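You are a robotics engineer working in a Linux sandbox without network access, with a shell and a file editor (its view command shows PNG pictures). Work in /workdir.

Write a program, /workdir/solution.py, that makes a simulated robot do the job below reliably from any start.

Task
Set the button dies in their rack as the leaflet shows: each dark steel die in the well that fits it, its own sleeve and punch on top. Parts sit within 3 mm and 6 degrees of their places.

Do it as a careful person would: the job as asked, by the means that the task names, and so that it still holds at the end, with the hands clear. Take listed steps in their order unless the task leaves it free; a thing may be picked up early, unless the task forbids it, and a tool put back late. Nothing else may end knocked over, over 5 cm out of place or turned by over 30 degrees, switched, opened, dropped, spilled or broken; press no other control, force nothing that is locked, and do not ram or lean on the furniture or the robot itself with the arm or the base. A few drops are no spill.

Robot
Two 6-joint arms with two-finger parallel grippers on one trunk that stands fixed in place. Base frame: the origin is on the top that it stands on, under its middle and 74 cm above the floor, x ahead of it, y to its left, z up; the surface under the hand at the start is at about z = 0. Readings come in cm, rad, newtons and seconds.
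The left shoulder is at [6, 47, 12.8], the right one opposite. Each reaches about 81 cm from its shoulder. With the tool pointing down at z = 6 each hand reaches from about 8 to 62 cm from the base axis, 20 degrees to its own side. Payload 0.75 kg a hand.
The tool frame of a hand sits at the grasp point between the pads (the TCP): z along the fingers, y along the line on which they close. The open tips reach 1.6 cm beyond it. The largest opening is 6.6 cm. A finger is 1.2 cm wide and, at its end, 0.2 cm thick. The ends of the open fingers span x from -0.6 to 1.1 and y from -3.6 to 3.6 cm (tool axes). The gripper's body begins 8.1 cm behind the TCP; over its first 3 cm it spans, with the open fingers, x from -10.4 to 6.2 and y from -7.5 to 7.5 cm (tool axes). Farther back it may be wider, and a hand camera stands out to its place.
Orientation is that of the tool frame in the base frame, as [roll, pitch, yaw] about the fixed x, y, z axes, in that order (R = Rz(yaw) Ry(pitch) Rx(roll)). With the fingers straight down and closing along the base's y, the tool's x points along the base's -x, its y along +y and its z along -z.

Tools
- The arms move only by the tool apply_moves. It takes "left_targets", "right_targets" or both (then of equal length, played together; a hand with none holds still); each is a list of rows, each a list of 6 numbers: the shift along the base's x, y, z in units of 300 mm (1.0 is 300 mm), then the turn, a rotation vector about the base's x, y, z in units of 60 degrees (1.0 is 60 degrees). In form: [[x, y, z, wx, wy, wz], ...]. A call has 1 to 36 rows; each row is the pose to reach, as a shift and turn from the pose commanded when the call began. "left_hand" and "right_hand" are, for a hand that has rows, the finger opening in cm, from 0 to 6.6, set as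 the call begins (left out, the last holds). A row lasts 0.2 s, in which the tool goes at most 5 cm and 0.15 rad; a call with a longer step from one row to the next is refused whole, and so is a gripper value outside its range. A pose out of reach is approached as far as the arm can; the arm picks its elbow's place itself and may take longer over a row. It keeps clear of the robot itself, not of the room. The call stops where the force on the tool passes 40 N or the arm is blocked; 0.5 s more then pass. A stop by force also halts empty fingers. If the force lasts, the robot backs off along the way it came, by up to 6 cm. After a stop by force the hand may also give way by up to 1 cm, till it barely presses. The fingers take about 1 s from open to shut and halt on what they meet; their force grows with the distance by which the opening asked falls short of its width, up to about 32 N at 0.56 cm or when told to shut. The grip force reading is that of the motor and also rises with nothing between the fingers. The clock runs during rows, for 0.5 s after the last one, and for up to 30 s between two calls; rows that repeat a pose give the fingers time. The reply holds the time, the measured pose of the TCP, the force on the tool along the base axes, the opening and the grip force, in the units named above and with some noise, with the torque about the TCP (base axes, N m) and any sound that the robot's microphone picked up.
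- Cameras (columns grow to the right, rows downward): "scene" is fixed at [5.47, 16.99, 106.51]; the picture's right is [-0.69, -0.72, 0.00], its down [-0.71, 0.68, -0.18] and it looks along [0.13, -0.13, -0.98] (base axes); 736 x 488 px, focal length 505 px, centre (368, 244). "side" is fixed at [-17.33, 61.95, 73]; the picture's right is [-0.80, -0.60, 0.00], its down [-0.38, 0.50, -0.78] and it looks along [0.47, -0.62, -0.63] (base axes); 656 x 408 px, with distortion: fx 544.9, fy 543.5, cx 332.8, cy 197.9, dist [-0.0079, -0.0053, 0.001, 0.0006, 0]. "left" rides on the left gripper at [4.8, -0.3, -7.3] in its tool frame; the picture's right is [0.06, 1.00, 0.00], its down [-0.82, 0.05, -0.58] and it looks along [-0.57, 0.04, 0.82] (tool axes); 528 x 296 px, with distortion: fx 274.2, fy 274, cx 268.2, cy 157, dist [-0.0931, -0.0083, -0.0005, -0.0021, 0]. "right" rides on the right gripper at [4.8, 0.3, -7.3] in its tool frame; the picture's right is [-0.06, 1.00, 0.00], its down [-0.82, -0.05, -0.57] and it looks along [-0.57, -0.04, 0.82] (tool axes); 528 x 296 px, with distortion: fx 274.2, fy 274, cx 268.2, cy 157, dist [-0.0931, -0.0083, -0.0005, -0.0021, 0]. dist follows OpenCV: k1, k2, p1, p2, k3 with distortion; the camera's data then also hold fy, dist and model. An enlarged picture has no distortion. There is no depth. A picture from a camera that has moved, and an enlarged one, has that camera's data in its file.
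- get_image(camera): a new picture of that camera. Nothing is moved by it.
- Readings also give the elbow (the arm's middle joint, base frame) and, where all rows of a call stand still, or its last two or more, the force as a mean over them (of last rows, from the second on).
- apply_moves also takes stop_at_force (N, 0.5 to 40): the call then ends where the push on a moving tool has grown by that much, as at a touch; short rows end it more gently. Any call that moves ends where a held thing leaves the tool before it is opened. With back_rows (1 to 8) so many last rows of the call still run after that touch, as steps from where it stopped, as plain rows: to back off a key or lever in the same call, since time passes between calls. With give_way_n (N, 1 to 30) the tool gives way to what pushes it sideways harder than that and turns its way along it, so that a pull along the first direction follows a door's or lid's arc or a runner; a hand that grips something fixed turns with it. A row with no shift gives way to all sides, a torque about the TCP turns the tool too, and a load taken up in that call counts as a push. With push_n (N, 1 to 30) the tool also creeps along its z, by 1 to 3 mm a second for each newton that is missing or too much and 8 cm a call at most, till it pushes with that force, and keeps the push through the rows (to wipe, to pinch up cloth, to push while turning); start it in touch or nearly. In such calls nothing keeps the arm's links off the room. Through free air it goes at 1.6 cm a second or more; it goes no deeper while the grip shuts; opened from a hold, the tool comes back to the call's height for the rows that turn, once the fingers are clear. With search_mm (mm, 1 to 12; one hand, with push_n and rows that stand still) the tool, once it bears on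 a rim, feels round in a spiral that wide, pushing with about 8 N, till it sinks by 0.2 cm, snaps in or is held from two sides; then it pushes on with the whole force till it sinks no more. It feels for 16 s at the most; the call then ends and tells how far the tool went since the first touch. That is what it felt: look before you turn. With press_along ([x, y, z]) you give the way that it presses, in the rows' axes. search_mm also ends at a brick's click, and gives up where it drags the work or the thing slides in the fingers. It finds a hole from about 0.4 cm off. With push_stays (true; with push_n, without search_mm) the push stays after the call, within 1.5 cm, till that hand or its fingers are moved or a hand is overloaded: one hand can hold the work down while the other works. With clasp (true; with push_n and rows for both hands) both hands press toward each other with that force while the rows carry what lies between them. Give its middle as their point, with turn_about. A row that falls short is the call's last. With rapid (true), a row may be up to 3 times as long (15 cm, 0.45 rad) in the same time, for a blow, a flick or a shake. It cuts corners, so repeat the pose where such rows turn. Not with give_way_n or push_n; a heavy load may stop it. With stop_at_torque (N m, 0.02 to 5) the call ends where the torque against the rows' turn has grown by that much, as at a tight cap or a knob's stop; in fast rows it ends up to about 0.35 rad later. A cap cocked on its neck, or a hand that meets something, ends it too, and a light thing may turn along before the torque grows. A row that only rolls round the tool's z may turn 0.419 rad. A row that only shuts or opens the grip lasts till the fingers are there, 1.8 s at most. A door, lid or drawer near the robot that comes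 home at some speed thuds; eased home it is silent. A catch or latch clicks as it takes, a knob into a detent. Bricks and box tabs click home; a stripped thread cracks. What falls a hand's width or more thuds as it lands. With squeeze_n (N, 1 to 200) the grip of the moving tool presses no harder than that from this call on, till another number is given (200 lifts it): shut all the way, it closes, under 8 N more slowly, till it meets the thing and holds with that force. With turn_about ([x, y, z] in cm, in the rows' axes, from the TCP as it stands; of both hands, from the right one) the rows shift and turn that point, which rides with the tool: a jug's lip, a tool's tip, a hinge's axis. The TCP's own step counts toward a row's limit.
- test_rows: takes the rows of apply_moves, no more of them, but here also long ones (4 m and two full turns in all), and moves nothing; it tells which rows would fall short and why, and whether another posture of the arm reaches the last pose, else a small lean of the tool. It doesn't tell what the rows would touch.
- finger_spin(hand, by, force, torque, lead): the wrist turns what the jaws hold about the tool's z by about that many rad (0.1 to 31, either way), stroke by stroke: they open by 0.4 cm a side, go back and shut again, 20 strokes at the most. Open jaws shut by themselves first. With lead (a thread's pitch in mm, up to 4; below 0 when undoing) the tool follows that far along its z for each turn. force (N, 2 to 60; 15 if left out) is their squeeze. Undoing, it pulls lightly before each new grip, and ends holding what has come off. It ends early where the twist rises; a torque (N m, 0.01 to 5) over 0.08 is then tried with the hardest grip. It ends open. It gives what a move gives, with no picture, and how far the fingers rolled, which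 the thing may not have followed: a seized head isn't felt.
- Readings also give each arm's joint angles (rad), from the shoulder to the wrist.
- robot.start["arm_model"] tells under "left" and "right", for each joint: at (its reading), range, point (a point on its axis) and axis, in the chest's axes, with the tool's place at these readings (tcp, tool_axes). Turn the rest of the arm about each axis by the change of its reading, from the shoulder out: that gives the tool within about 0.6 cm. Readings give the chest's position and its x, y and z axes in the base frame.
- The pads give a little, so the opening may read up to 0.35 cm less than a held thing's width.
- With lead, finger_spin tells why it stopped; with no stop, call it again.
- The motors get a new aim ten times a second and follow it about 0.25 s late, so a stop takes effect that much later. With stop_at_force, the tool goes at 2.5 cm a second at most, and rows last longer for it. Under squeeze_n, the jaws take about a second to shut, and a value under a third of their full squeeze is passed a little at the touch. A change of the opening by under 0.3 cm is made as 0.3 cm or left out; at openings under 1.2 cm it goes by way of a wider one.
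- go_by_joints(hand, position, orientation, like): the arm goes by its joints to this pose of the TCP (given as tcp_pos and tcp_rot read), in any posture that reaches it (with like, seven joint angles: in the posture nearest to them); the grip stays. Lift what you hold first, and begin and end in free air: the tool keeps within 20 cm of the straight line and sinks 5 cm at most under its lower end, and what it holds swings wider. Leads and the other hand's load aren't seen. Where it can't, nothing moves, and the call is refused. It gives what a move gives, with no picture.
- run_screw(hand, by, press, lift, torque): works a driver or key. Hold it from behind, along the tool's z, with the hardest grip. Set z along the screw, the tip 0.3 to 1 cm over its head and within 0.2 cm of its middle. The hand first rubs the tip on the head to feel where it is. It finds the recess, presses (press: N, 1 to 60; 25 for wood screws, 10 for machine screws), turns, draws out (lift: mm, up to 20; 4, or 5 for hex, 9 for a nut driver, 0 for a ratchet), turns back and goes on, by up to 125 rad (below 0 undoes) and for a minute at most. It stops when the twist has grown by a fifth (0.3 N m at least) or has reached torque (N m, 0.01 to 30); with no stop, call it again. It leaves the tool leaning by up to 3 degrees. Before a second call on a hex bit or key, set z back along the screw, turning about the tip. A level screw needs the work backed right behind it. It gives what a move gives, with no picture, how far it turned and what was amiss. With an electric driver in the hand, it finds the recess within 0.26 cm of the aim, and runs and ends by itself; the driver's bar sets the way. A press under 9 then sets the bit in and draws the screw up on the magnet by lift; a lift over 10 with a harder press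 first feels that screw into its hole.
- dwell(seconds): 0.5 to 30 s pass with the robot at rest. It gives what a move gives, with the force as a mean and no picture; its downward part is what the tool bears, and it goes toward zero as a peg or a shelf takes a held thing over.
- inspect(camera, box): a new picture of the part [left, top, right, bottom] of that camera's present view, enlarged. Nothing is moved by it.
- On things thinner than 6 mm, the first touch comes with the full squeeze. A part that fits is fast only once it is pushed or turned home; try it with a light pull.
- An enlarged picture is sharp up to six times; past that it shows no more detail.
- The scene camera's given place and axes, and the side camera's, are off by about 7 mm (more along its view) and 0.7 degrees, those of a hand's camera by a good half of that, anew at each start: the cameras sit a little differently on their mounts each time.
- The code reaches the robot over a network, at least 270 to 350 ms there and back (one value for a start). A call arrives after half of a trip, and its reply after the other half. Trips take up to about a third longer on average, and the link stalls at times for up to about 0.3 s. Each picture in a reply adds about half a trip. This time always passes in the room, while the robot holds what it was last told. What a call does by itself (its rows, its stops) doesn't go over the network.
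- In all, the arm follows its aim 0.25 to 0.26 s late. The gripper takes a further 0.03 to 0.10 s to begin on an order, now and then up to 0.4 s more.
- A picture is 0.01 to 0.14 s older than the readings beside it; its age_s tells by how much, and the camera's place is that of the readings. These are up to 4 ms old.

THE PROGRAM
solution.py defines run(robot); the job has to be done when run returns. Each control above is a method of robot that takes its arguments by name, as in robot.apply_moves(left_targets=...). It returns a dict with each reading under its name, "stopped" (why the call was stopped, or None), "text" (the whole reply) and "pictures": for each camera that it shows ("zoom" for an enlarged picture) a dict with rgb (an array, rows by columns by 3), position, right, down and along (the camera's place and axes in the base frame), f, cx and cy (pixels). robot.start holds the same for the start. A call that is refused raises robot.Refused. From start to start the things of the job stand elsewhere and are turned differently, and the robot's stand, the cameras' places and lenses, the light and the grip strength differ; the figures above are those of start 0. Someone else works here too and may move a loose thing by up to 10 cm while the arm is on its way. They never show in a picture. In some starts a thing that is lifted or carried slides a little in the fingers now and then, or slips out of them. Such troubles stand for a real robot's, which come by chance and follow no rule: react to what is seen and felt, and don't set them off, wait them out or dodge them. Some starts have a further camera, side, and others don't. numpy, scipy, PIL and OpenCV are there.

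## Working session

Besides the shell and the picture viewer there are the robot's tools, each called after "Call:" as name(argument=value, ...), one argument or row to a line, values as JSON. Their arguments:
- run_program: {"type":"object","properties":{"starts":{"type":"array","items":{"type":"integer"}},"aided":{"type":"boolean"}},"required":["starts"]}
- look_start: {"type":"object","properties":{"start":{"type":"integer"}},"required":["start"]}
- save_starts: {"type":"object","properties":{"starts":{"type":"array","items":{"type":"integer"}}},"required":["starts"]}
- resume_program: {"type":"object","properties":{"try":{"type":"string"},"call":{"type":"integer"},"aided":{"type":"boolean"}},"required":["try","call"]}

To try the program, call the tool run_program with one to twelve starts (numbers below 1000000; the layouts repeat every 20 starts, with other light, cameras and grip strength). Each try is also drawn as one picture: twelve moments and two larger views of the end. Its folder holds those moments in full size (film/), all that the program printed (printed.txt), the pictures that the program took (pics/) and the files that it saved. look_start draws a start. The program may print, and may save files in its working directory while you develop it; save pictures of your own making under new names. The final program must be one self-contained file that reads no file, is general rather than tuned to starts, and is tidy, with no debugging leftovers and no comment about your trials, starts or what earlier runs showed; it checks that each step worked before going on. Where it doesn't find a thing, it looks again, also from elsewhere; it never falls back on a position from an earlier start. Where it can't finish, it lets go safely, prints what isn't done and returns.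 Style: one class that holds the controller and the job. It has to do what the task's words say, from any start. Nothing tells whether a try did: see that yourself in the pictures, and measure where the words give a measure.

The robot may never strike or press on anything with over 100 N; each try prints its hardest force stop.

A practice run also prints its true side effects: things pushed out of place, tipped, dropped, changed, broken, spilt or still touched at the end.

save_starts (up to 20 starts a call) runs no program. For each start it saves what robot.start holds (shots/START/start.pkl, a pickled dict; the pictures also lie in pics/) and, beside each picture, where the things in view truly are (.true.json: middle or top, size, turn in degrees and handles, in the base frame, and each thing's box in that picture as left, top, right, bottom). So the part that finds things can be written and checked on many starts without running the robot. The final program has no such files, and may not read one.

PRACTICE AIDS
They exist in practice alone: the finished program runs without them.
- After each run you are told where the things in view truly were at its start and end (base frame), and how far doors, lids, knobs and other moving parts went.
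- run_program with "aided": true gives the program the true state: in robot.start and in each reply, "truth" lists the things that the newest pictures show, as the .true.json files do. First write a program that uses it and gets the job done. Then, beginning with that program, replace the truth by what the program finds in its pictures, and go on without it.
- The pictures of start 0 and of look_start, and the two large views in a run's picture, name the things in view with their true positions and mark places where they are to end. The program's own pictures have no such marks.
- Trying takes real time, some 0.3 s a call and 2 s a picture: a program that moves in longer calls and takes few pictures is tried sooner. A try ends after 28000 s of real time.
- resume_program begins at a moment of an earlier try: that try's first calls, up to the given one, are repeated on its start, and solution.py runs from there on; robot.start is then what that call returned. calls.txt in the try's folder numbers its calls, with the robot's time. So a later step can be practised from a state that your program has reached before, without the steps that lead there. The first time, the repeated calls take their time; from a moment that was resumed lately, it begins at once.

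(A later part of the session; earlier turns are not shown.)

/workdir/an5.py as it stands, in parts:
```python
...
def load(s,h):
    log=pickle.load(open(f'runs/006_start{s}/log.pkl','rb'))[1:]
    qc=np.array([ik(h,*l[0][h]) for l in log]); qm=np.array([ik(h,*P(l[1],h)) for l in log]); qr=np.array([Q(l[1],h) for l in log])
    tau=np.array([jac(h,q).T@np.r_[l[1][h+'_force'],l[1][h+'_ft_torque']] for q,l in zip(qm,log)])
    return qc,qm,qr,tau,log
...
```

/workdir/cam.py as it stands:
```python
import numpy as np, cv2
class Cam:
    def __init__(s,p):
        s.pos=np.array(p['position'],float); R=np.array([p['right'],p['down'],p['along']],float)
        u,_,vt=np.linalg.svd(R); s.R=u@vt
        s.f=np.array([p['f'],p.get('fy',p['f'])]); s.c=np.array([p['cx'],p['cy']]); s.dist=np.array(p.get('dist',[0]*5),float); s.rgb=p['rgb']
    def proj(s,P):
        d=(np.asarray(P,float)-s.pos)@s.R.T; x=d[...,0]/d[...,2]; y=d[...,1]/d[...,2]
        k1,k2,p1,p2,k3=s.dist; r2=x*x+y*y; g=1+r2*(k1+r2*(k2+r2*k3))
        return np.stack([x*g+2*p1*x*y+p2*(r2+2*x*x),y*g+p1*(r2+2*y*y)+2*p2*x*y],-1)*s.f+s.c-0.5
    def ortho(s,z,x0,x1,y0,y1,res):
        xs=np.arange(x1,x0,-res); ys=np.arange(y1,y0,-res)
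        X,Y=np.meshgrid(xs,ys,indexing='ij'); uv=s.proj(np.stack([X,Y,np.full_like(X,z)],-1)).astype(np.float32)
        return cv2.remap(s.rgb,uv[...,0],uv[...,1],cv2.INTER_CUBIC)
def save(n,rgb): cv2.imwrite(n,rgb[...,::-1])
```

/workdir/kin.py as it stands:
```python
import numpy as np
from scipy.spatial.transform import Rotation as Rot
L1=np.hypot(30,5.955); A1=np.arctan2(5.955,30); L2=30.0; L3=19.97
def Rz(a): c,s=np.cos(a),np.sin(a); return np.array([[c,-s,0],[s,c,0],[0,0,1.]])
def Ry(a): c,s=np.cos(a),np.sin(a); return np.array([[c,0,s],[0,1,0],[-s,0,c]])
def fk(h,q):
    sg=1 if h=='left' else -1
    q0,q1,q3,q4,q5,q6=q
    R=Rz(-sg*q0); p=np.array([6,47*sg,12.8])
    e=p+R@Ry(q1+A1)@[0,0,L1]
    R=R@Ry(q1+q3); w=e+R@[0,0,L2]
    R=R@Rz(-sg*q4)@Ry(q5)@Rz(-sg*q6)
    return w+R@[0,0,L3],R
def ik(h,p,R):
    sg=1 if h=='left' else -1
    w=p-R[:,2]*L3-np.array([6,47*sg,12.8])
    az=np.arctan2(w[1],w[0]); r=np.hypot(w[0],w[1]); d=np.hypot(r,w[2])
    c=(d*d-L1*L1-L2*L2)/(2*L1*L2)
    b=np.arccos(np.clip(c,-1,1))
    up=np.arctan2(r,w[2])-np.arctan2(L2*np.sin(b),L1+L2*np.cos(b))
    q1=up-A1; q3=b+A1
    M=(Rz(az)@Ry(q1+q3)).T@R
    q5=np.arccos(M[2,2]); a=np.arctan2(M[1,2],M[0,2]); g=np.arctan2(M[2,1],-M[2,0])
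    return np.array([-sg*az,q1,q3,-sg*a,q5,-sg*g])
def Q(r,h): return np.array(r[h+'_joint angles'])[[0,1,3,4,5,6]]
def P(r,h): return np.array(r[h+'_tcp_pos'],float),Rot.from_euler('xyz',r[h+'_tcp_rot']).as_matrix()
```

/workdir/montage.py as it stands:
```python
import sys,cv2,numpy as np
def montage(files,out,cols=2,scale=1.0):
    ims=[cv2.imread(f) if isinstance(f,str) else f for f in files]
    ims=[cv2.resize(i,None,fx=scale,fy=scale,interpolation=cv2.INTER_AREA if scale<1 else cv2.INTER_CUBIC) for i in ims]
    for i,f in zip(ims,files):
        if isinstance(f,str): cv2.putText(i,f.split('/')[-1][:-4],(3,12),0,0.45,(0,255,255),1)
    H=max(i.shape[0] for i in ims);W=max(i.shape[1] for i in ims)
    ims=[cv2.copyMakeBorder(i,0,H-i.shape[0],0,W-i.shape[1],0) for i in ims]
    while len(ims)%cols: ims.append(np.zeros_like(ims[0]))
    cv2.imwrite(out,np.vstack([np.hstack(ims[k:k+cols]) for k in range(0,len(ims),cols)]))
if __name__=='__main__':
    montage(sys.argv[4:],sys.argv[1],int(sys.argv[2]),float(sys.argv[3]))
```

View /workdir/view/fing0.png

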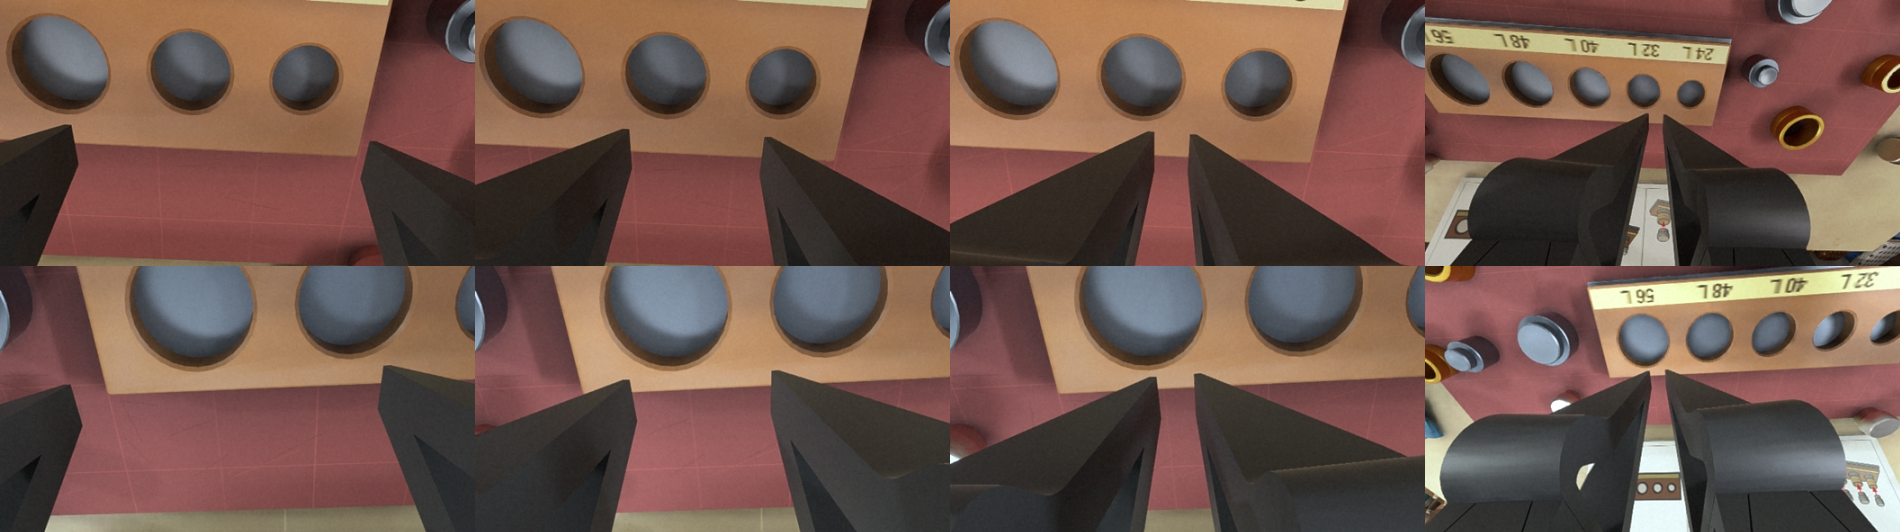

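View /workdir/view/rack0.png

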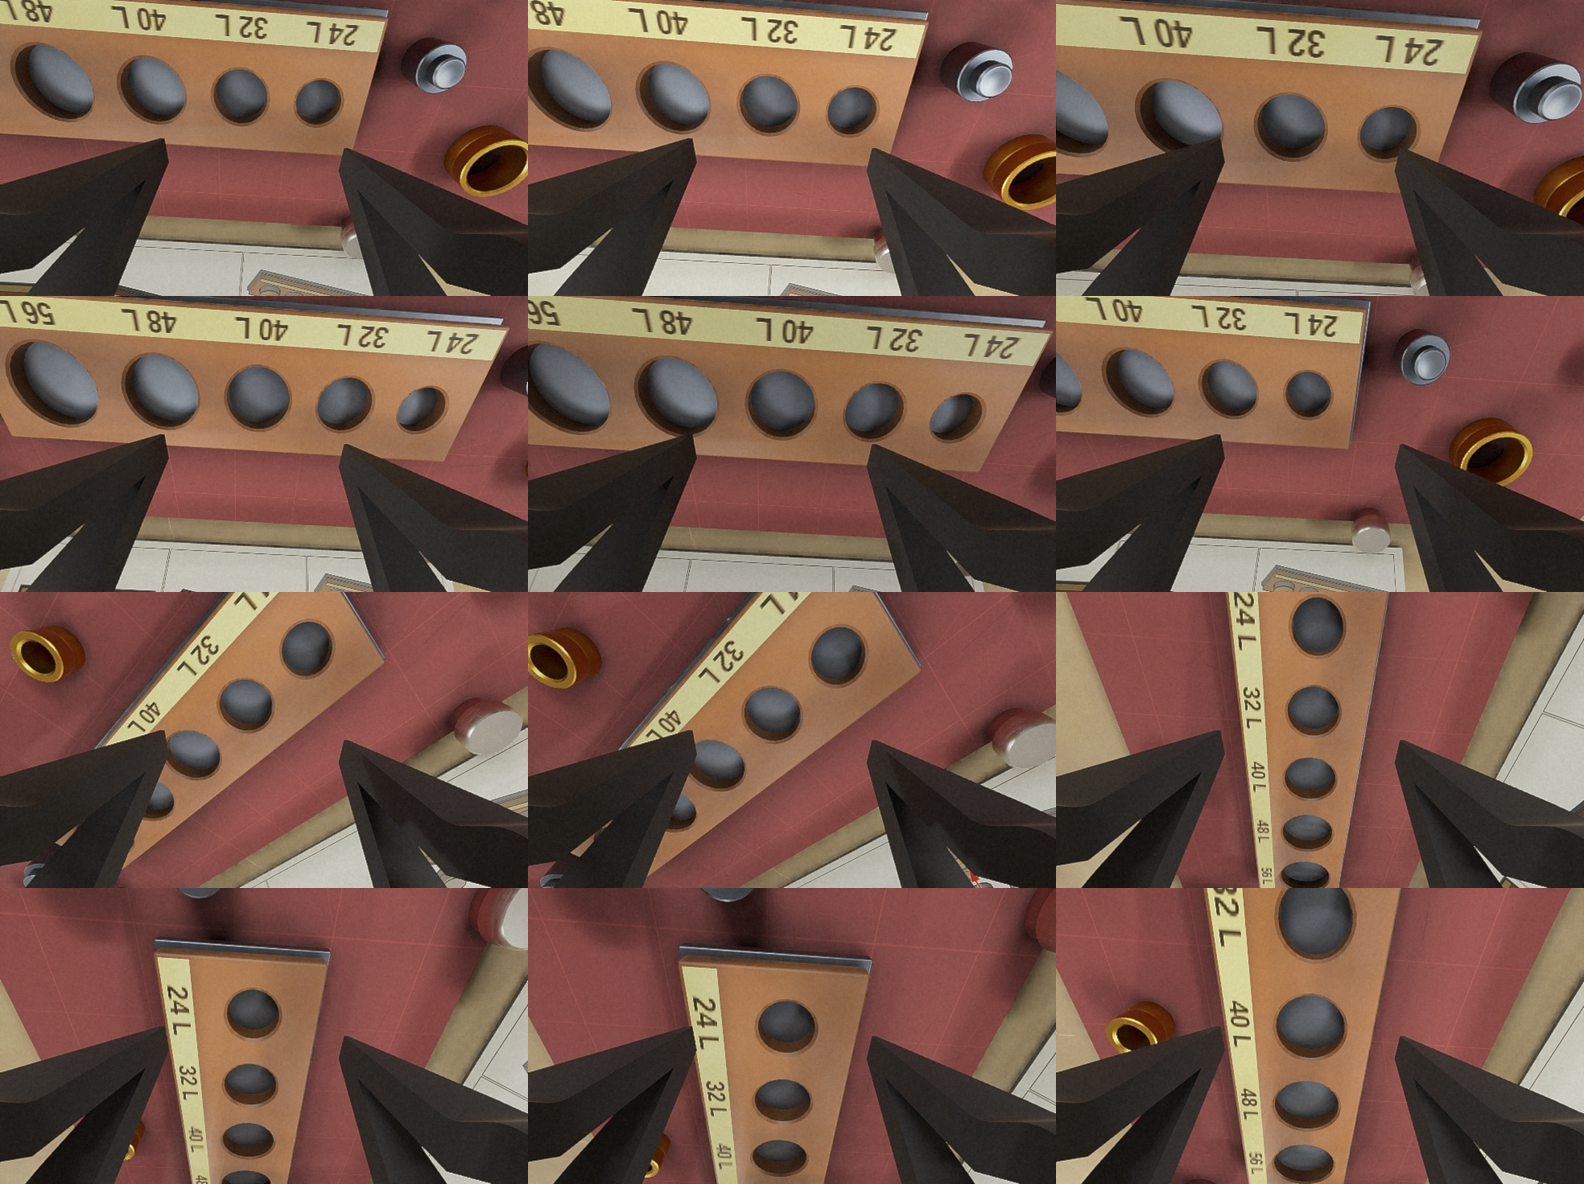

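```bash
cd /workdir; cat > an8.py <<'E'
import pickle,sys,numpy as np,cv2
from montage import montage
from kin import *
from cam import Cam
ims=[]
for st in (0,7):
    L=pickle.load(open(f'runs/007_start{st}/log.pkl','rb'))
    last=None
    for t,r in L:
        if 'left_tcp_pos' in r: last=r
        if t=='finger':
            h=r['cam']; c=Cam(r['pictures']['zoom']); p,R=P(last,h)
            print(st,h,last[h+'_width'],np.round(R.T@(c.pos-p),3),np.round(c.R@R,4).tolist())
            im=(255*(c.rgb/255.)**0.55).astype(np.uint8)[...,::-1].copy()
            if st==7: ims.append(im)
montage(ims[:2]+ims[3:5],'view/a.png',2,1.8)
print(open('shots/0/pics/000_left.true.json').read()[:900])
E
python3 an8.py
```

```text
0 left 6.61 [ 4.86  -0.264 -7.241] [[0.0591, 0.9983, 0.0003], [-0.816, 0.0485, -0.576], [-0.575, 0.0338, 0.8174]]
0 left 3.0 [ 4.86  -0.218 -7.249] [[0.0593, 0.9982, 0.0005], [-0.8163, 0.0488, -0.5755], [-0.5745, 0.0337, 0.8178]]
0 left 0.81 [ 4.89  -0.243 -7.239] [[0.0593, 0.9982, -0.0], [-0.8169, 0.0485, -0.5747], [-0.5737, 0.0341, 0.8184]]
0 right 6.61 [ 4.81   0.269 -7.329] [[-0.0597, 0.9982, 0.0013], [-0.8166, -0.0481, -0.5752], [-0.5741, -0.0354, 0.818]]
0 right 3.0 [ 4.784  0.255 -7.304] [[-0.0591, 0.9982, 0.0009], [-0.8166, -0.0479, -0.5752], [-0.5741, -0.0348, 0.818]]
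0 right 0.81 [ 4.804  0.255 -7.304] [[-0.0594, 0.9982, 0.0012], [-0.8161, -0.0479, -0.576], [-0.5749, -0.0352, 0.8175]]
7 left 6.6 [ 4.698 -0.382 -7.242] [[0.0613, 0.9981, 0.0003], [-0.8168, 0.0503, -0.5747], [-0.5736, 0.0349, 0.8184]]
7 left 3.0 [ 4.724 -0.374 -7.27 ] [[0.0611, 0.9981, 0.0006], [-0.817, 0.0504, -0.5744], [-0.5733, 0.0346, 0.8186]]
7 left 0.81 [ 4.728 -0.365 -7.252] [[0.0611, 0.9981, 0.002], [-0.8167, 0.0511, -0.5748], [-0.5739, 0.0335, 0.8183]]
7 right 6.6 [ 4.707  0.322 -7.341] [[-0.0584, 0.9983, 0.0021], [-0.8162, -0.0465, -0.5759], [-0.5748, -0.0353, 0.8175]]
7 right 3.0 [ 4.703  0.327 -7.34 ] [[-0.0581, 0.9983, 0.0012], [-0.817, -0.0468, -0.5748], [-0.5737, -0.0344, 0.8183]]
7 right 0.81 [ 4.703  0.335 -7.34 ] [[-0.059, 0.9983, 0.0018], [-0.8166, -0.0473, -0.5752], [-0.5741, -0.0354, 0.818]]
{"time_s": 0.0, "things": [{"name": "tiny button die", "centre": [28.2, 15.7, 2.9], "size": [2.6, 2.6, 3.3], "yaw": 60.0, "tilt": 0, "foot_top_z": [1.2, 4.5], "box": [289, -34, 319, 0]}, {"name": "tiny die sleeve", "centre": [21.0, -1.6, 2.4], "size": [2.6, 2.6, 2.4], "yaw": -63.0, "tilt": 0, "foot_top_z": [1.2, 3.6], "box": [80, -123, 137, -79]}, {"name": "tiny die punch", "centre": [41.9, -23.5, 2.6], "size": [2.2, 2.2, 2.8], "yaw": 84.0, "tilt": 0, "foot_top_z": [1.2, 4.0], "box": [-29, 98, -6, 121]}, {"name": "small button die", "centre": [31.0, -29.9, 2.9], "size": [3.1, 3.1, 3.3], "yaw": -74.0, "tilt": 0, "foot_top_z": [1.2, 4.5], "box": [-25, 31, 49, 88]}, {"name": "small die sleeve", "centre": [27.7, 28.6, 2.4], "size": [3.1, 3.1, 2.4], "yaw": 61.0, "tilt": 0, "foot_top_z": [1.2, 3.6], "box": [414, -25, 461, 16]}, {"name": "small die punch", "centre": [37.3, -22.3, 2.6], "size": 
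```

View /workdir/view/a.png

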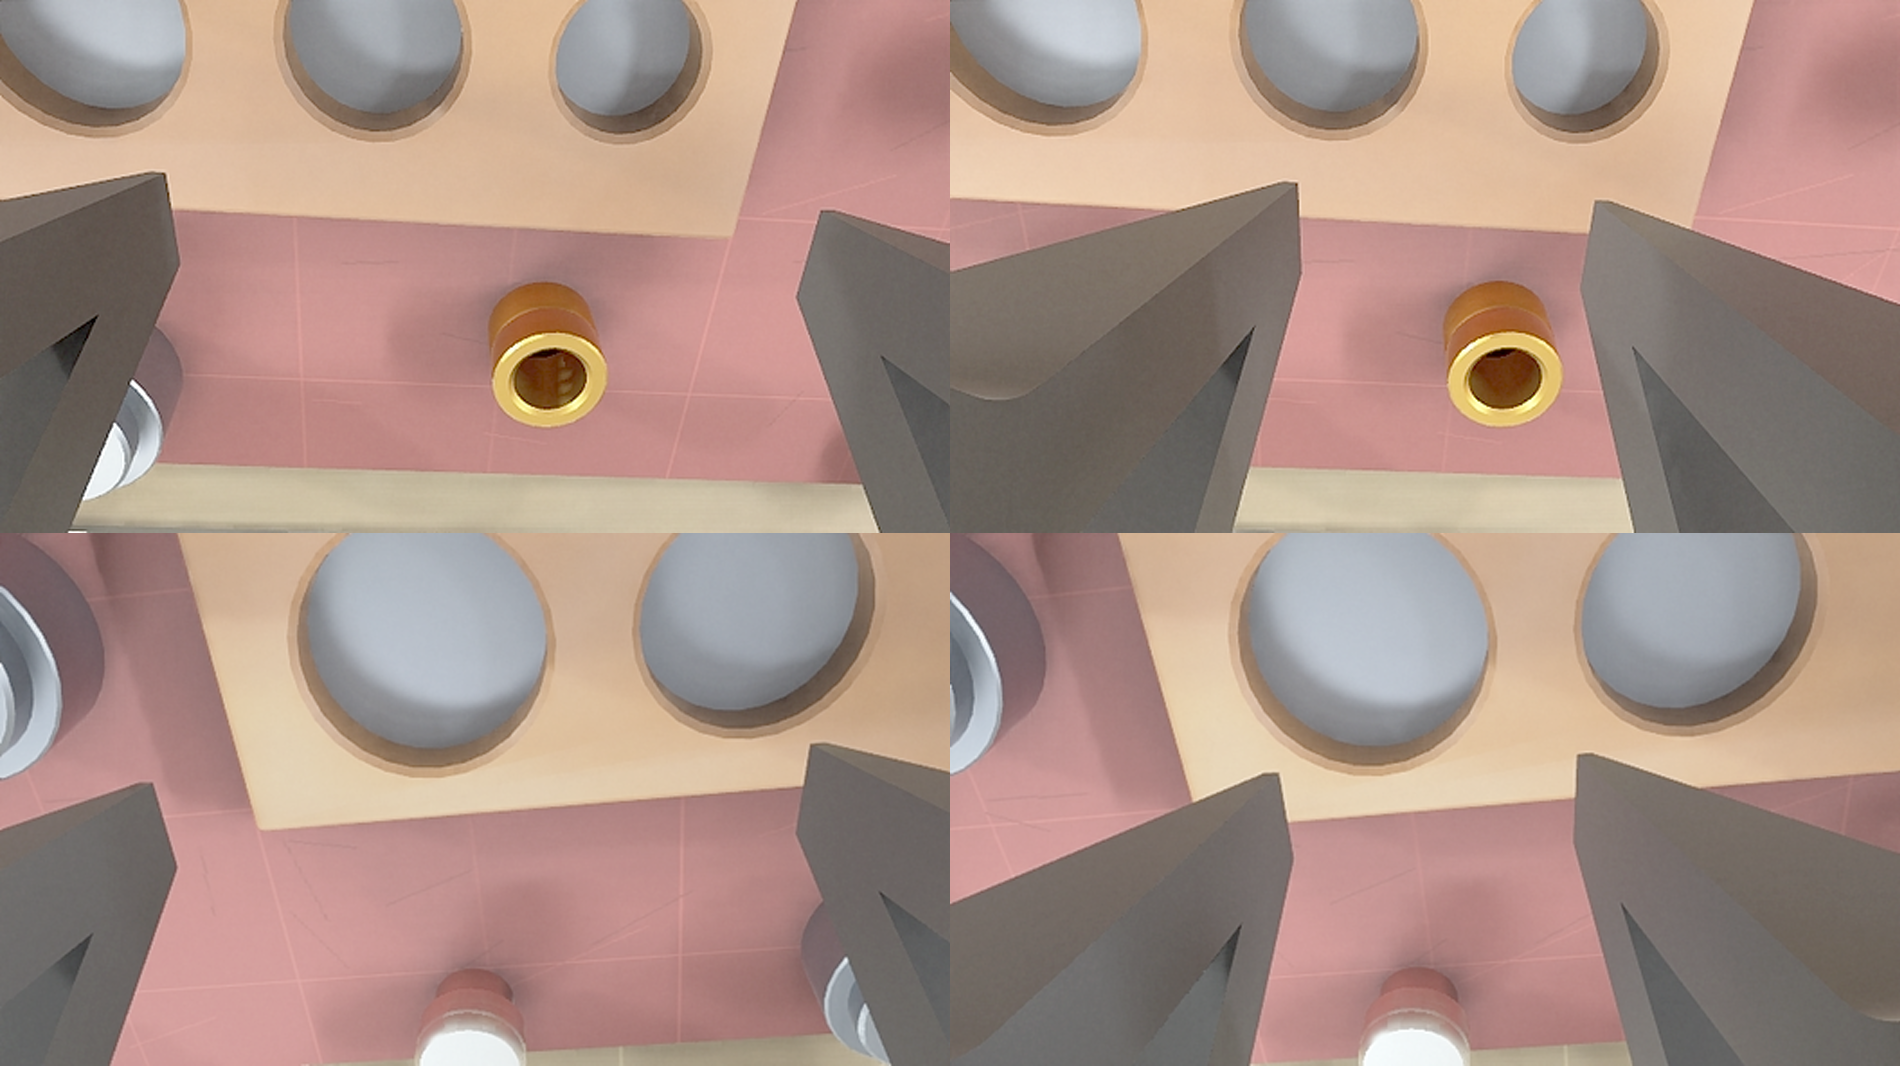

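```bash
cd /workdir; cat > v1.py <<'E'
import numpy as np, cv2
from scipy.spatial.transform import Rotation as Rot
def ex(w): return cv2.Rodrigues(np.asarray(w,float))[0]
def rv(R): return Rot.from_matrix(R).as_rotvec()
def unit(v): return v/np.maximum(np.linalg.norm(v,axis=-1,keepdims=True),1e-9)
class View:
    def __init__(s,p):
        u,_,vt=np.linalg.svd(np.array([p['right'],p['down'],p['along']],float))
        s.R=u@vt; s.eye=np.array(p['position'],float); s.f=p['f']; s.c=np.array([p['cx'],p['cy']])-0.5
        s.rgb=p['rgb']; a=s.rgb.astype(np.float32)
        s.img=cv2.GaussianBlur(np.log(a+0.25*np.median(a)+3),(0,0),0.7); s.h,s.w=a.shape[:2]
    def proj(s,P):
        d=(np.asarray(P,float)-s.eye)@s.R.T
        return d[...,:2]/np.maximum(d[...,2:],0.5)*s.f+s.c
    def ray(s,uv):
        uv=(np.asarray(uv,float)-s.c)/s.f
        return np.concatenate([uv,np.ones_like(uv[...,:1])],-1)@s.R
    def inside(s,uv,m=2): return (uv[...,0]>m)&(uv[...,0]<s.w-1-m)&(uv[...,1]>m)&(uv[...,1]<s.h-1-m)
    def normals(s,P,T):
        uv=s.proj(P); t=unit(s.proj(P+0.01*T)-uv); return uv,np.stack([-t[:,1],t[:,0]],1)
    def probe(s,uv,n,reach):
        k=np.arange(-reach-1.5,reach+1.51,0.5); G=(uv[:,None]+k[None,:,None]*n[:,None]).astype(np.float32)
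        t=np.stack([n[:,1],-n[:,0]],1)[:,None].astype(np.float32)
        pr=sum(cv2.remap(s.img,G+j*t,None,cv2.INTER_LINEAR,borderMode=cv2.BORDER_REPLICATE) for j in(-1.5,0,1.5))/3
        g=np.linalg.norm(pr[:,3:]-pr[:,:-3],axis=2); k=k[:-3]+0.75
        a,b,c=g[:,:-2],g[:,1:-1],g[:,2:]
        off=k[1:-1]+0.25*np.clip((a-c)/np.minimum(a-2*b+c,-1e-6),-1,1)
        return off,np.where((b>=a)&(b>c),b*b/(b*b+0.1**2),0)
def line(a,b,step=0.3):
    a,b=np.array(a,float),np.array(b,float); n=max(2,int(np.linalg.norm(b-a)/step)); t=(np.arange(n)+.5)/n
    return a+t[:,None]*(b-a),np.tile(unit(b-a),(n,1))
def circle(c,r,n=48):
    a=np.arange(n)*2*np.pi/n
    return np.array(c)+r*np.stack([np.cos(a),np.sin(a),0*a],1),np.stack([-np.sin(a),np.cos(a),0*a],1)
def draw(v,uv,k=2.0,col=(0,255,0),im=None,gamma=0.7):
    if im is None: im=cv2.resize((255*(v.rgb[...,::-1]/255.)**gamma).astype(np.uint8),None,fx=k,fy=k,interpolation=cv2.INTER_CUBIC)
    for u,w in uv: cv2.circle(im,(int(((u+.5)*k-.5)*8),int(((w+.5)*k-.5)*8)),7,col,-1,cv2.LINE_AA,3)
    return im
E
cat > an9.py <<'E'
import pickle,sys,numpy as np,cv2
from montage import montage
from kin import P
from v1 import *
from scipy.optimize import least_squares
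np.set_printoptions(precision=3,suppress=True,linewidth=200)
S=[]
for st in (0,7):
    L=pickle.load(open(f'runs/007_start{st}/log.pkl','rb'))
    for t,r in L:
        if 'left_tcp_pos' in r: last=r
        if t=='finger':
            h=r['cam']; v=View(r['pictures']['zoom']); sg=1 if h=='left' else -1
            v.eye=np.array([4.8,-.3*sg,-7.3]); v.R=np.array([[0.06*sg,.9982,0],[-.8165,.049*sg,-.5752],[-.5742,.0345*sg,.818]])
            S.append((len(S)//3,v,last[h+'_width']))
def model(g,w):
    xa,xc,t,dx,ex_,ey,dw=g; E=[]
    for s in(-1,1):
        y=w/2+dw
        A=[xa,s*(y+t),1.6];B=[xa,s*y,1.6];C=[xc,s*y,1.6]
        E+=[np.linspace(B,C,12)[1:-1],np.linspace(C,[xc+3*dx,s*y,-1.4],24)[1:],np.linspace(A,[xa+2*ex_,s*(y+t+2*ey),-.4],20)[1:],np.linspace(A,B,5)[1:-1]]
    return np.vstack(E),np.vstack([np.tile(unit(e[1]-e[0]),(len(e),1)) for e in E])
def pts(x,i,w):
    Pp,T=model(x[:7],w); m=x[7+6*i:13+6*i]; R=ex(m[3:]); return Pp@R.T+m[:3],T@R.T
# silhouette points from a darkness threshold
x=np.r_[.6,-.6,.2,-.2,.3,.4,0,np.zeros(24)]
from scipy.ndimage import distance_transform_edt as edt, map_coordinates as mc
DT=[]
for i,v,w in S:
    a=v.rgb.astype(float); m=cv2.GaussianBlur(a.max(2),(0,0),.8); thr=0.5*(np.percentile(m[250:,:20],50)+np.percentile(m[200:260,250:280],50)); M=m<max(thr,np.percentile(m[250:,:20],50)*1.5)
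    M=cv2.morphologyEx(M.astype(np.uint8),cv2.MORPH_CLOSE,np.ones((3,3)))>0; M[:60]=0
    DT.append(edt(~M)-edt(M))
def res0(x):
    o=[x[7:].reshape(4,6)[:,:3].ravel()/.3,x[7:].reshape(4,6)[:,3:].ravel()/.002,[(x[0]-.6)/.01,(x[1]+.6)/.01,(x[2]-.2)/.01,x[6]/.01]]
    for (i,v,w),d in zip(S,DT):
        uv=v.proj(pts(x,i,w)[0]); o.append(mc(d,[uv[:,1],uv[:,0]],order=1,mode='nearest')*v.inside(uv)/3)
    return np.concatenate(o)
x=least_squares(res0,x,loss='soft_l1',diff_step=None,x_scale=0.1).x
for sig in(3,2,1.5,1,1):
    obs=[]
    for i,v,w in S:
        uv,n=v.normals(*pts(x,i,w)); off,st=v.probe(uv,n,6); W=st*np.exp(-.5*(off/sig)**2); k=W.argmax(1); j=np.arange(len(k))
        obs.append((uv+off[j,k][:,None]*n,n,W[j,k]*v.inside(uv)))
    def res(x):
        o=[x[7:].reshape(4,6)[:,:3].ravel()/.3,x[7:].reshape(4,6)[:,3:].ravel()/.007,[(x[0]+x[1])/.01,x[6]/.05]]
        for (i,v,w),(q,n,W) in zip(S,obs): o.append(((v.proj(pts(x,i,w)[0])-q)*n).sum(1)*W/1.0)
        return np.concatenate(o)
    r=least_squares(res,x,loss='soft_l1'); x=r.x
print(x[:7]); print(x[7:].reshape(4,6)*[1,1,1,57,57,57]); print(np.std(r.fun))
montage([draw(v,v.proj(pts(x,i,w)[0]),1.2) for i,v,w in S],'view/a.png',3,1)
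E
python3 an9.py
```

```text
[ 0.509 -0.508  0.122 -0.167  0.223  0.383  0.033]
[[-0.294 -0.473  0.499 -0.013  0.031 -0.081]
 [ 0.401 -0.278  0.328  0.623 -0.294  0.095]
 [ 0.763  0.025  0.086 -0.309  0.446 -0.196]
 [ 0.464  0.002 -0.18   0.23   0.078 -0.047]]
0.29318488561447836
```

View /workdir/view/a.png

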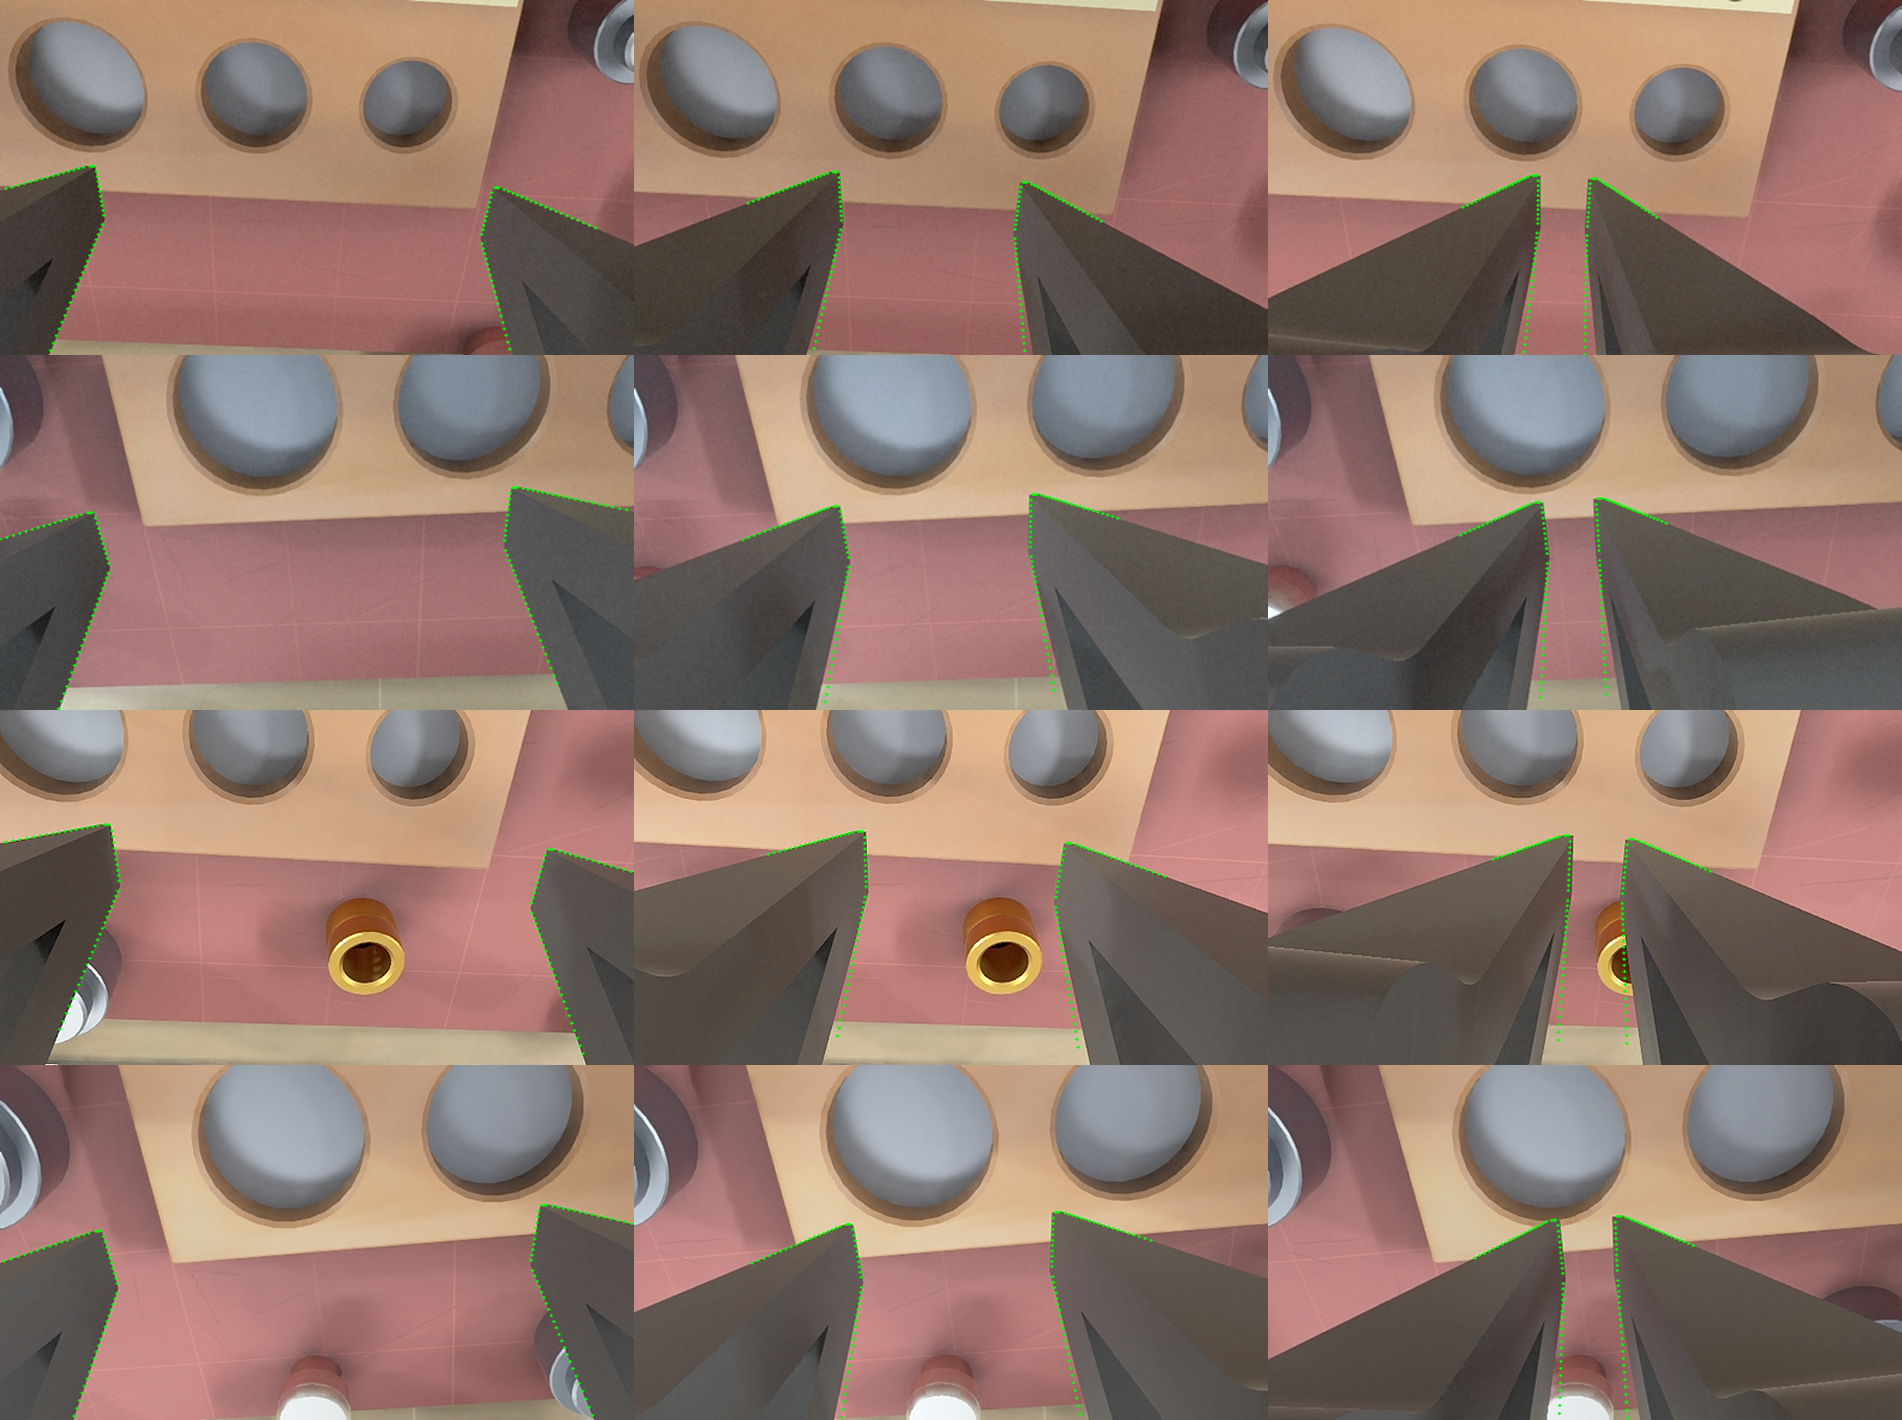

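```bash
cd /workdir; python3 - <<'E'
s=open('an9.py').read()
s=s.replace("xa,xc,t,dx,ex_,ey,dw=g","xa,xc,t,dx,ex_,ey,dy=g; dw=0").replace("[xc+3*dx,s*y,-1.4]","[xc+3*dx,s*(y+3*dy),-1.4]").replace(",x[6]/.01]",",0]").replace(",x[6]/.05]",",0]").replace(".3,.4,0,np",".3,.4,0.06,np")
s+='''
from cam import Cam
g=x[:7].copy(); out=[]; ims=[]
for st in range(20):
    r=pickle.load(open(f'shots/{st}/start.pkl','rb'))
    for h in('left','right'):
        p=dict(r['pictures'][h]); K=np.array([[p['f'],0,p['cx']-.5],[0,p['fy'],p['cy']-.5],[0,0,1]]); K2=np.array([[p['f'],0,p['cx']-.5],[0,p['f'],p['cy']-.5],[0,0,1]])
        p['rgb']=cv2.undistort(p['rgb'],K,np.array(p['dist']),None,K2); v=View(p); pp,R=P(r,h); v.eye=R.T@(v.eye-pp); v.R=v.R@R
        Pp,T=model(g,r[h+'_width']); best=None
        G=v.img.sum(2); 
        c=np.array([(a,b,cc) for a in np.arange(-1.2,1.21,.1) for b in np.arange(-1.2,1.21,.1) for cc in np.arange(-1,1.01,.25)])
        uv0,n=v.normals(Pp,T); cen=np.where(Pp[:,1:2]>0,v.proj([0,5,-1]),v.proj([0,-5,-1])); n=n*np.sign(((uv0-cen)*n).sum(1))[:,None]
        uv=v.proj(Pp[None]+c[:,None]).astype(np.float32); f=lambda d:cv2.remap(G,(uv+d*n).astype(np.float32),None,1,borderMode=cv2.BORDER_REPLICATE)
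        sc=np.clip(f(1.5)-f(-1.5),-.8,.8).mean(1); m=c[sc.argmax()]
        for sig in(2,1.5,1):
            uv,n=v.normals(Pp+m,T); off,s_=v.probe(uv,n,4); W=s_*np.exp(-.5*(off/sig)**2); k=W.argmax(1); j=np.arange(len(k)); q=uv+off[j,k][:,None]*n
            m=least_squares(lambda m:((v.proj(Pp+m)-q)*n).sum(1)*W[j,k],m,loss='soft_l1').x
        out.append(np.r_[m,v.eye,sc.max(),v.f])
out=np.array(out); print(out[::2]); print(out[1::2]); print(out[::2].mean(0),out[1::2].mean(0),out[::2].std(0))
'''
open('an9.py','w').write(s)
E
python3 an9.py
```

```text
[ 0.507 -0.507  0.15  -0.339  0.199  0.439  0.091]
[[-0.258 -0.468  0.413  0.102  0.219 -0.021]
 [ 0.446 -0.299  0.235  0.132 -0.468 -0.117]
 [ 0.806  0.042 -0.003  0.033  0.169 -0.036]
 [ 0.505 -0.013 -0.269 -0.063 -0.002 -0.182]]
0.2869484432141125
[[ -0.162  -0.432   0.372   4.861  -0.245  -7.255   0.788 274.2  ]
 [  0.576  -0.467  -0.097   4.877  -0.238  -7.244   0.785 274.2  ]
 [  0.198   0.198   0.468   4.684  -0.25   -7.282   0.765 274.2  ]
 [  1.247   0.156  -0.873   4.802  -0.186  -7.266   0.7   274.2  ]
 [  0.272  -0.176   0.78    4.88   -0.31   -7.246   0.794 274.2  ]
 [  0.148   0.365   0.164   4.869  -0.268  -7.26    0.77  274.2  ]
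 [  1.263  -0.097  -1.      4.838  -0.375  -7.241   0.647 274.2  ]
 [  0.737  -0.059  -0.04    4.708  -0.36   -7.254   0.799 274.2  ]
 [  1.132  -0.129  -0.864   4.861  -0.341  -7.237   0.71  274.2  ]
 [  0.167  -0.376   0.676   4.693  -0.332  -7.232   0.657 274.2  ]
 [ -0.02   -0.156  -0.103   4.714  -0.306  -7.242   0.752 274.2  ]
 [  0.383  -0.371  -0.06    4.834  -0.211  -7.229   0.763 274.2  ]
 [  0.707   0.42   -0.112   4.663  -0.306  -7.272   0.787 274.2  ]
 [  0.484   0.143  -0.177   4.848  -0.226  -7.241   0.737 274.2  ]
 [  0.644   0.263   0.055   4.643  -0.353  -7.263   0.686 274.2  ]
 [  0.666  -0.063  -0.915   4.651  -0.354  -7.227   0.749 274.2  ]
 [  0.314   0.324  -0.148   4.663  -0.319  -7.252   0.783 274.2  ]
 [  0.589   0.132  -0.017   4.839  -0.203  -7.28    0.749 274.2  ]
 [  0.357  -0.158   0.242   4.684  -0.301  -7.212   0.744 274.2  ]
 [  0.155  -0.034  -0.353   4.661  -0.249  -7.237   0.749 274.2  ]]
[[  0.497  -0.394   0.125   4.81    0.239  -7.329   0.762 274.2  ]
 [  0.042   0.095   0.349   4.785   0.224  -7.35    0.697 274.2  ]
 [  0.379  -0.229  -0.151   4.787   0.322  -7.306   0.684 274.2  ]
 [  0.678   0.074  -0.129   4.842   0.295  -7.316   0.786 274.2  ]
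 [  0.143   0.044   0.351   4.756   0.24   -7.32    0.728 274.2  ]
 [  0.235  -0.302   0.395   4.81    0.232  -7.311   0.725 274.2  ]
 [  0.879  -0.424  -0.663   4.73    0.228  -7.342   0.712 274.2  ]
 [  0.458  -0.032  -0.373   4.722   0.284  -7.327   0.778 274.2  ]
 [  0.781   0.141  -0.022   4.749   0.224  -7.312   0.684 274.2  ]
 [  0.078  -0.028   0.226   4.745   0.299  -7.311   0.734 274.2  ]
 [  0.233  -0.595  -0.069   4.735   0.36   -7.332   0.749 274.2  ]
 [  0.603   0.329   0.154   4.784   0.252  -7.332   0.604 274.2  ]
 [  0.597  -0.231  -0.717   4.752   0.329  -7.328   0.776 274.2  ]
 [  0.335  -0.129  -0.354   4.83    0.247  -7.33    0.717 274.2  ]
 [  0.424   0.05    0.605   4.742   0.365  -7.308   0.581 274.2  ]
 [  0.384  -0.159  -0.994   4.742   0.357  -7.338   0.765 274.2  ]
 [  0.556   0.069   0.028   4.779   0.329  -7.322   0.673 274.2  ]
 [  0.711   0.087  -0.589   4.809   0.245  -7.291   0.784 274.2  ]
 [  0.316   0.214   0.409   4.742   0.355  -7.328   0.752 274.2  ]
 [  0.29   -0.043  -0.387   4.785   0.352  -7.352   0.654 274.2  ]]
[  0.493  -0.026  -0.1     4.764  -0.287  -7.249   0.746 274.2  ] [  0.431  -0.073  -0.09    4.772   0.289  -7.324   0.717 274.2  ] [0.386 0.262 0.494 0.09  0.056 0.018 0.043 0.   ]
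```

```bash
cd /workdir; python3 - <<'E'
s=open('an9.py').read()
s=s[:s.index('from cam import Cam')]
s=s.replace("dw=0","dw=DW").replace("def model","DW=float(sys.argv[1])\ndef model").replace("montage([","0 and montage([")
open('an9b.py','w').write(s)
E
for d in -0.1 -0.05 0 0.03 0.06; do echo $d; python3 an9b.py $d; done
cat > an10.py <<'E'
import pickle,numpy as np,cv2
from montage import montage
L=pickle.load(open('runs/007_start7/log.pkl','rb'))
ims=[r['pictures']['zoom']['rgb'][...,::-1].copy() for t,r in L if t=='rack']
montage([ims[i] for i in (2,10,31,32)],'view/a.png',2,1.8)
E
python3 an10.py
```

```text
-0.1
[ 0.474 -0.474  0.203 -0.516  0.349 -0.048  0.173]
[[-0.085 -0.454  0.156  0.292 -0.495  0.061]
 [ 0.583 -0.318 -0.054 -0.601 -0.042 -0.374]
 [ 0.944  0.062 -0.284  0.578  0.274  0.354]
 [ 0.644 -0.037 -0.539 -0.734  0.255 -0.488]]
0.34466095779867745
-0.05
[ 0.48  -0.48   0.178 -0.438  0.174  0.507  0.129]
[[-0.174 -0.469  0.27   0.024  0.613 -0.055]
 [ 0.532 -0.302  0.093 -0.056 -0.501 -0.214]
 [ 0.891  0.043 -0.147  0.156  0.049  0.018]
 [ 0.589 -0.014 -0.409 -0.163  0.093 -0.237]]
0.34485599755027296
0
[ 0.507 -0.507  0.15  -0.339  0.199  0.439  0.091]
[[-0.258 -0.468  0.413  0.102  0.219 -0.021]
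 [ 0.446 -0.299  0.235  0.132 -0.468 -0.117]
 [ 0.806  0.042 -0.003  0.033  0.169 -0.036]
 [ 0.505 -0.013 -0.269 -0.063 -0.002 -0.182]]
0.2869484432141125
0.03
[ 0.517 -0.517  0.131 -0.298  0.213  0.402  0.072]
[[-0.305 -0.467  0.5    0.111  0.065  0.004]
 [ 0.399 -0.298  0.319  0.239 -0.394 -0.086]
 [ 0.762  0.041  0.075 -0.056  0.296 -0.059]
 [ 0.46  -0.012 -0.189  0.018  0.014 -0.161]]
0.3370422751951772
0.06
[ 0.523 -0.523  0.109 -0.267  0.228  0.37   0.055]
[[-0.345 -0.468  0.578  0.125 -0.006  0.001]
 [ 0.359 -0.297  0.395  0.346 -0.299 -0.042]
 [ 0.725  0.039  0.148 -0.117  0.447 -0.092]
 [ 0.423 -0.01  -0.118  0.077  0.082 -0.13 ]]
0.3260202808683143
```

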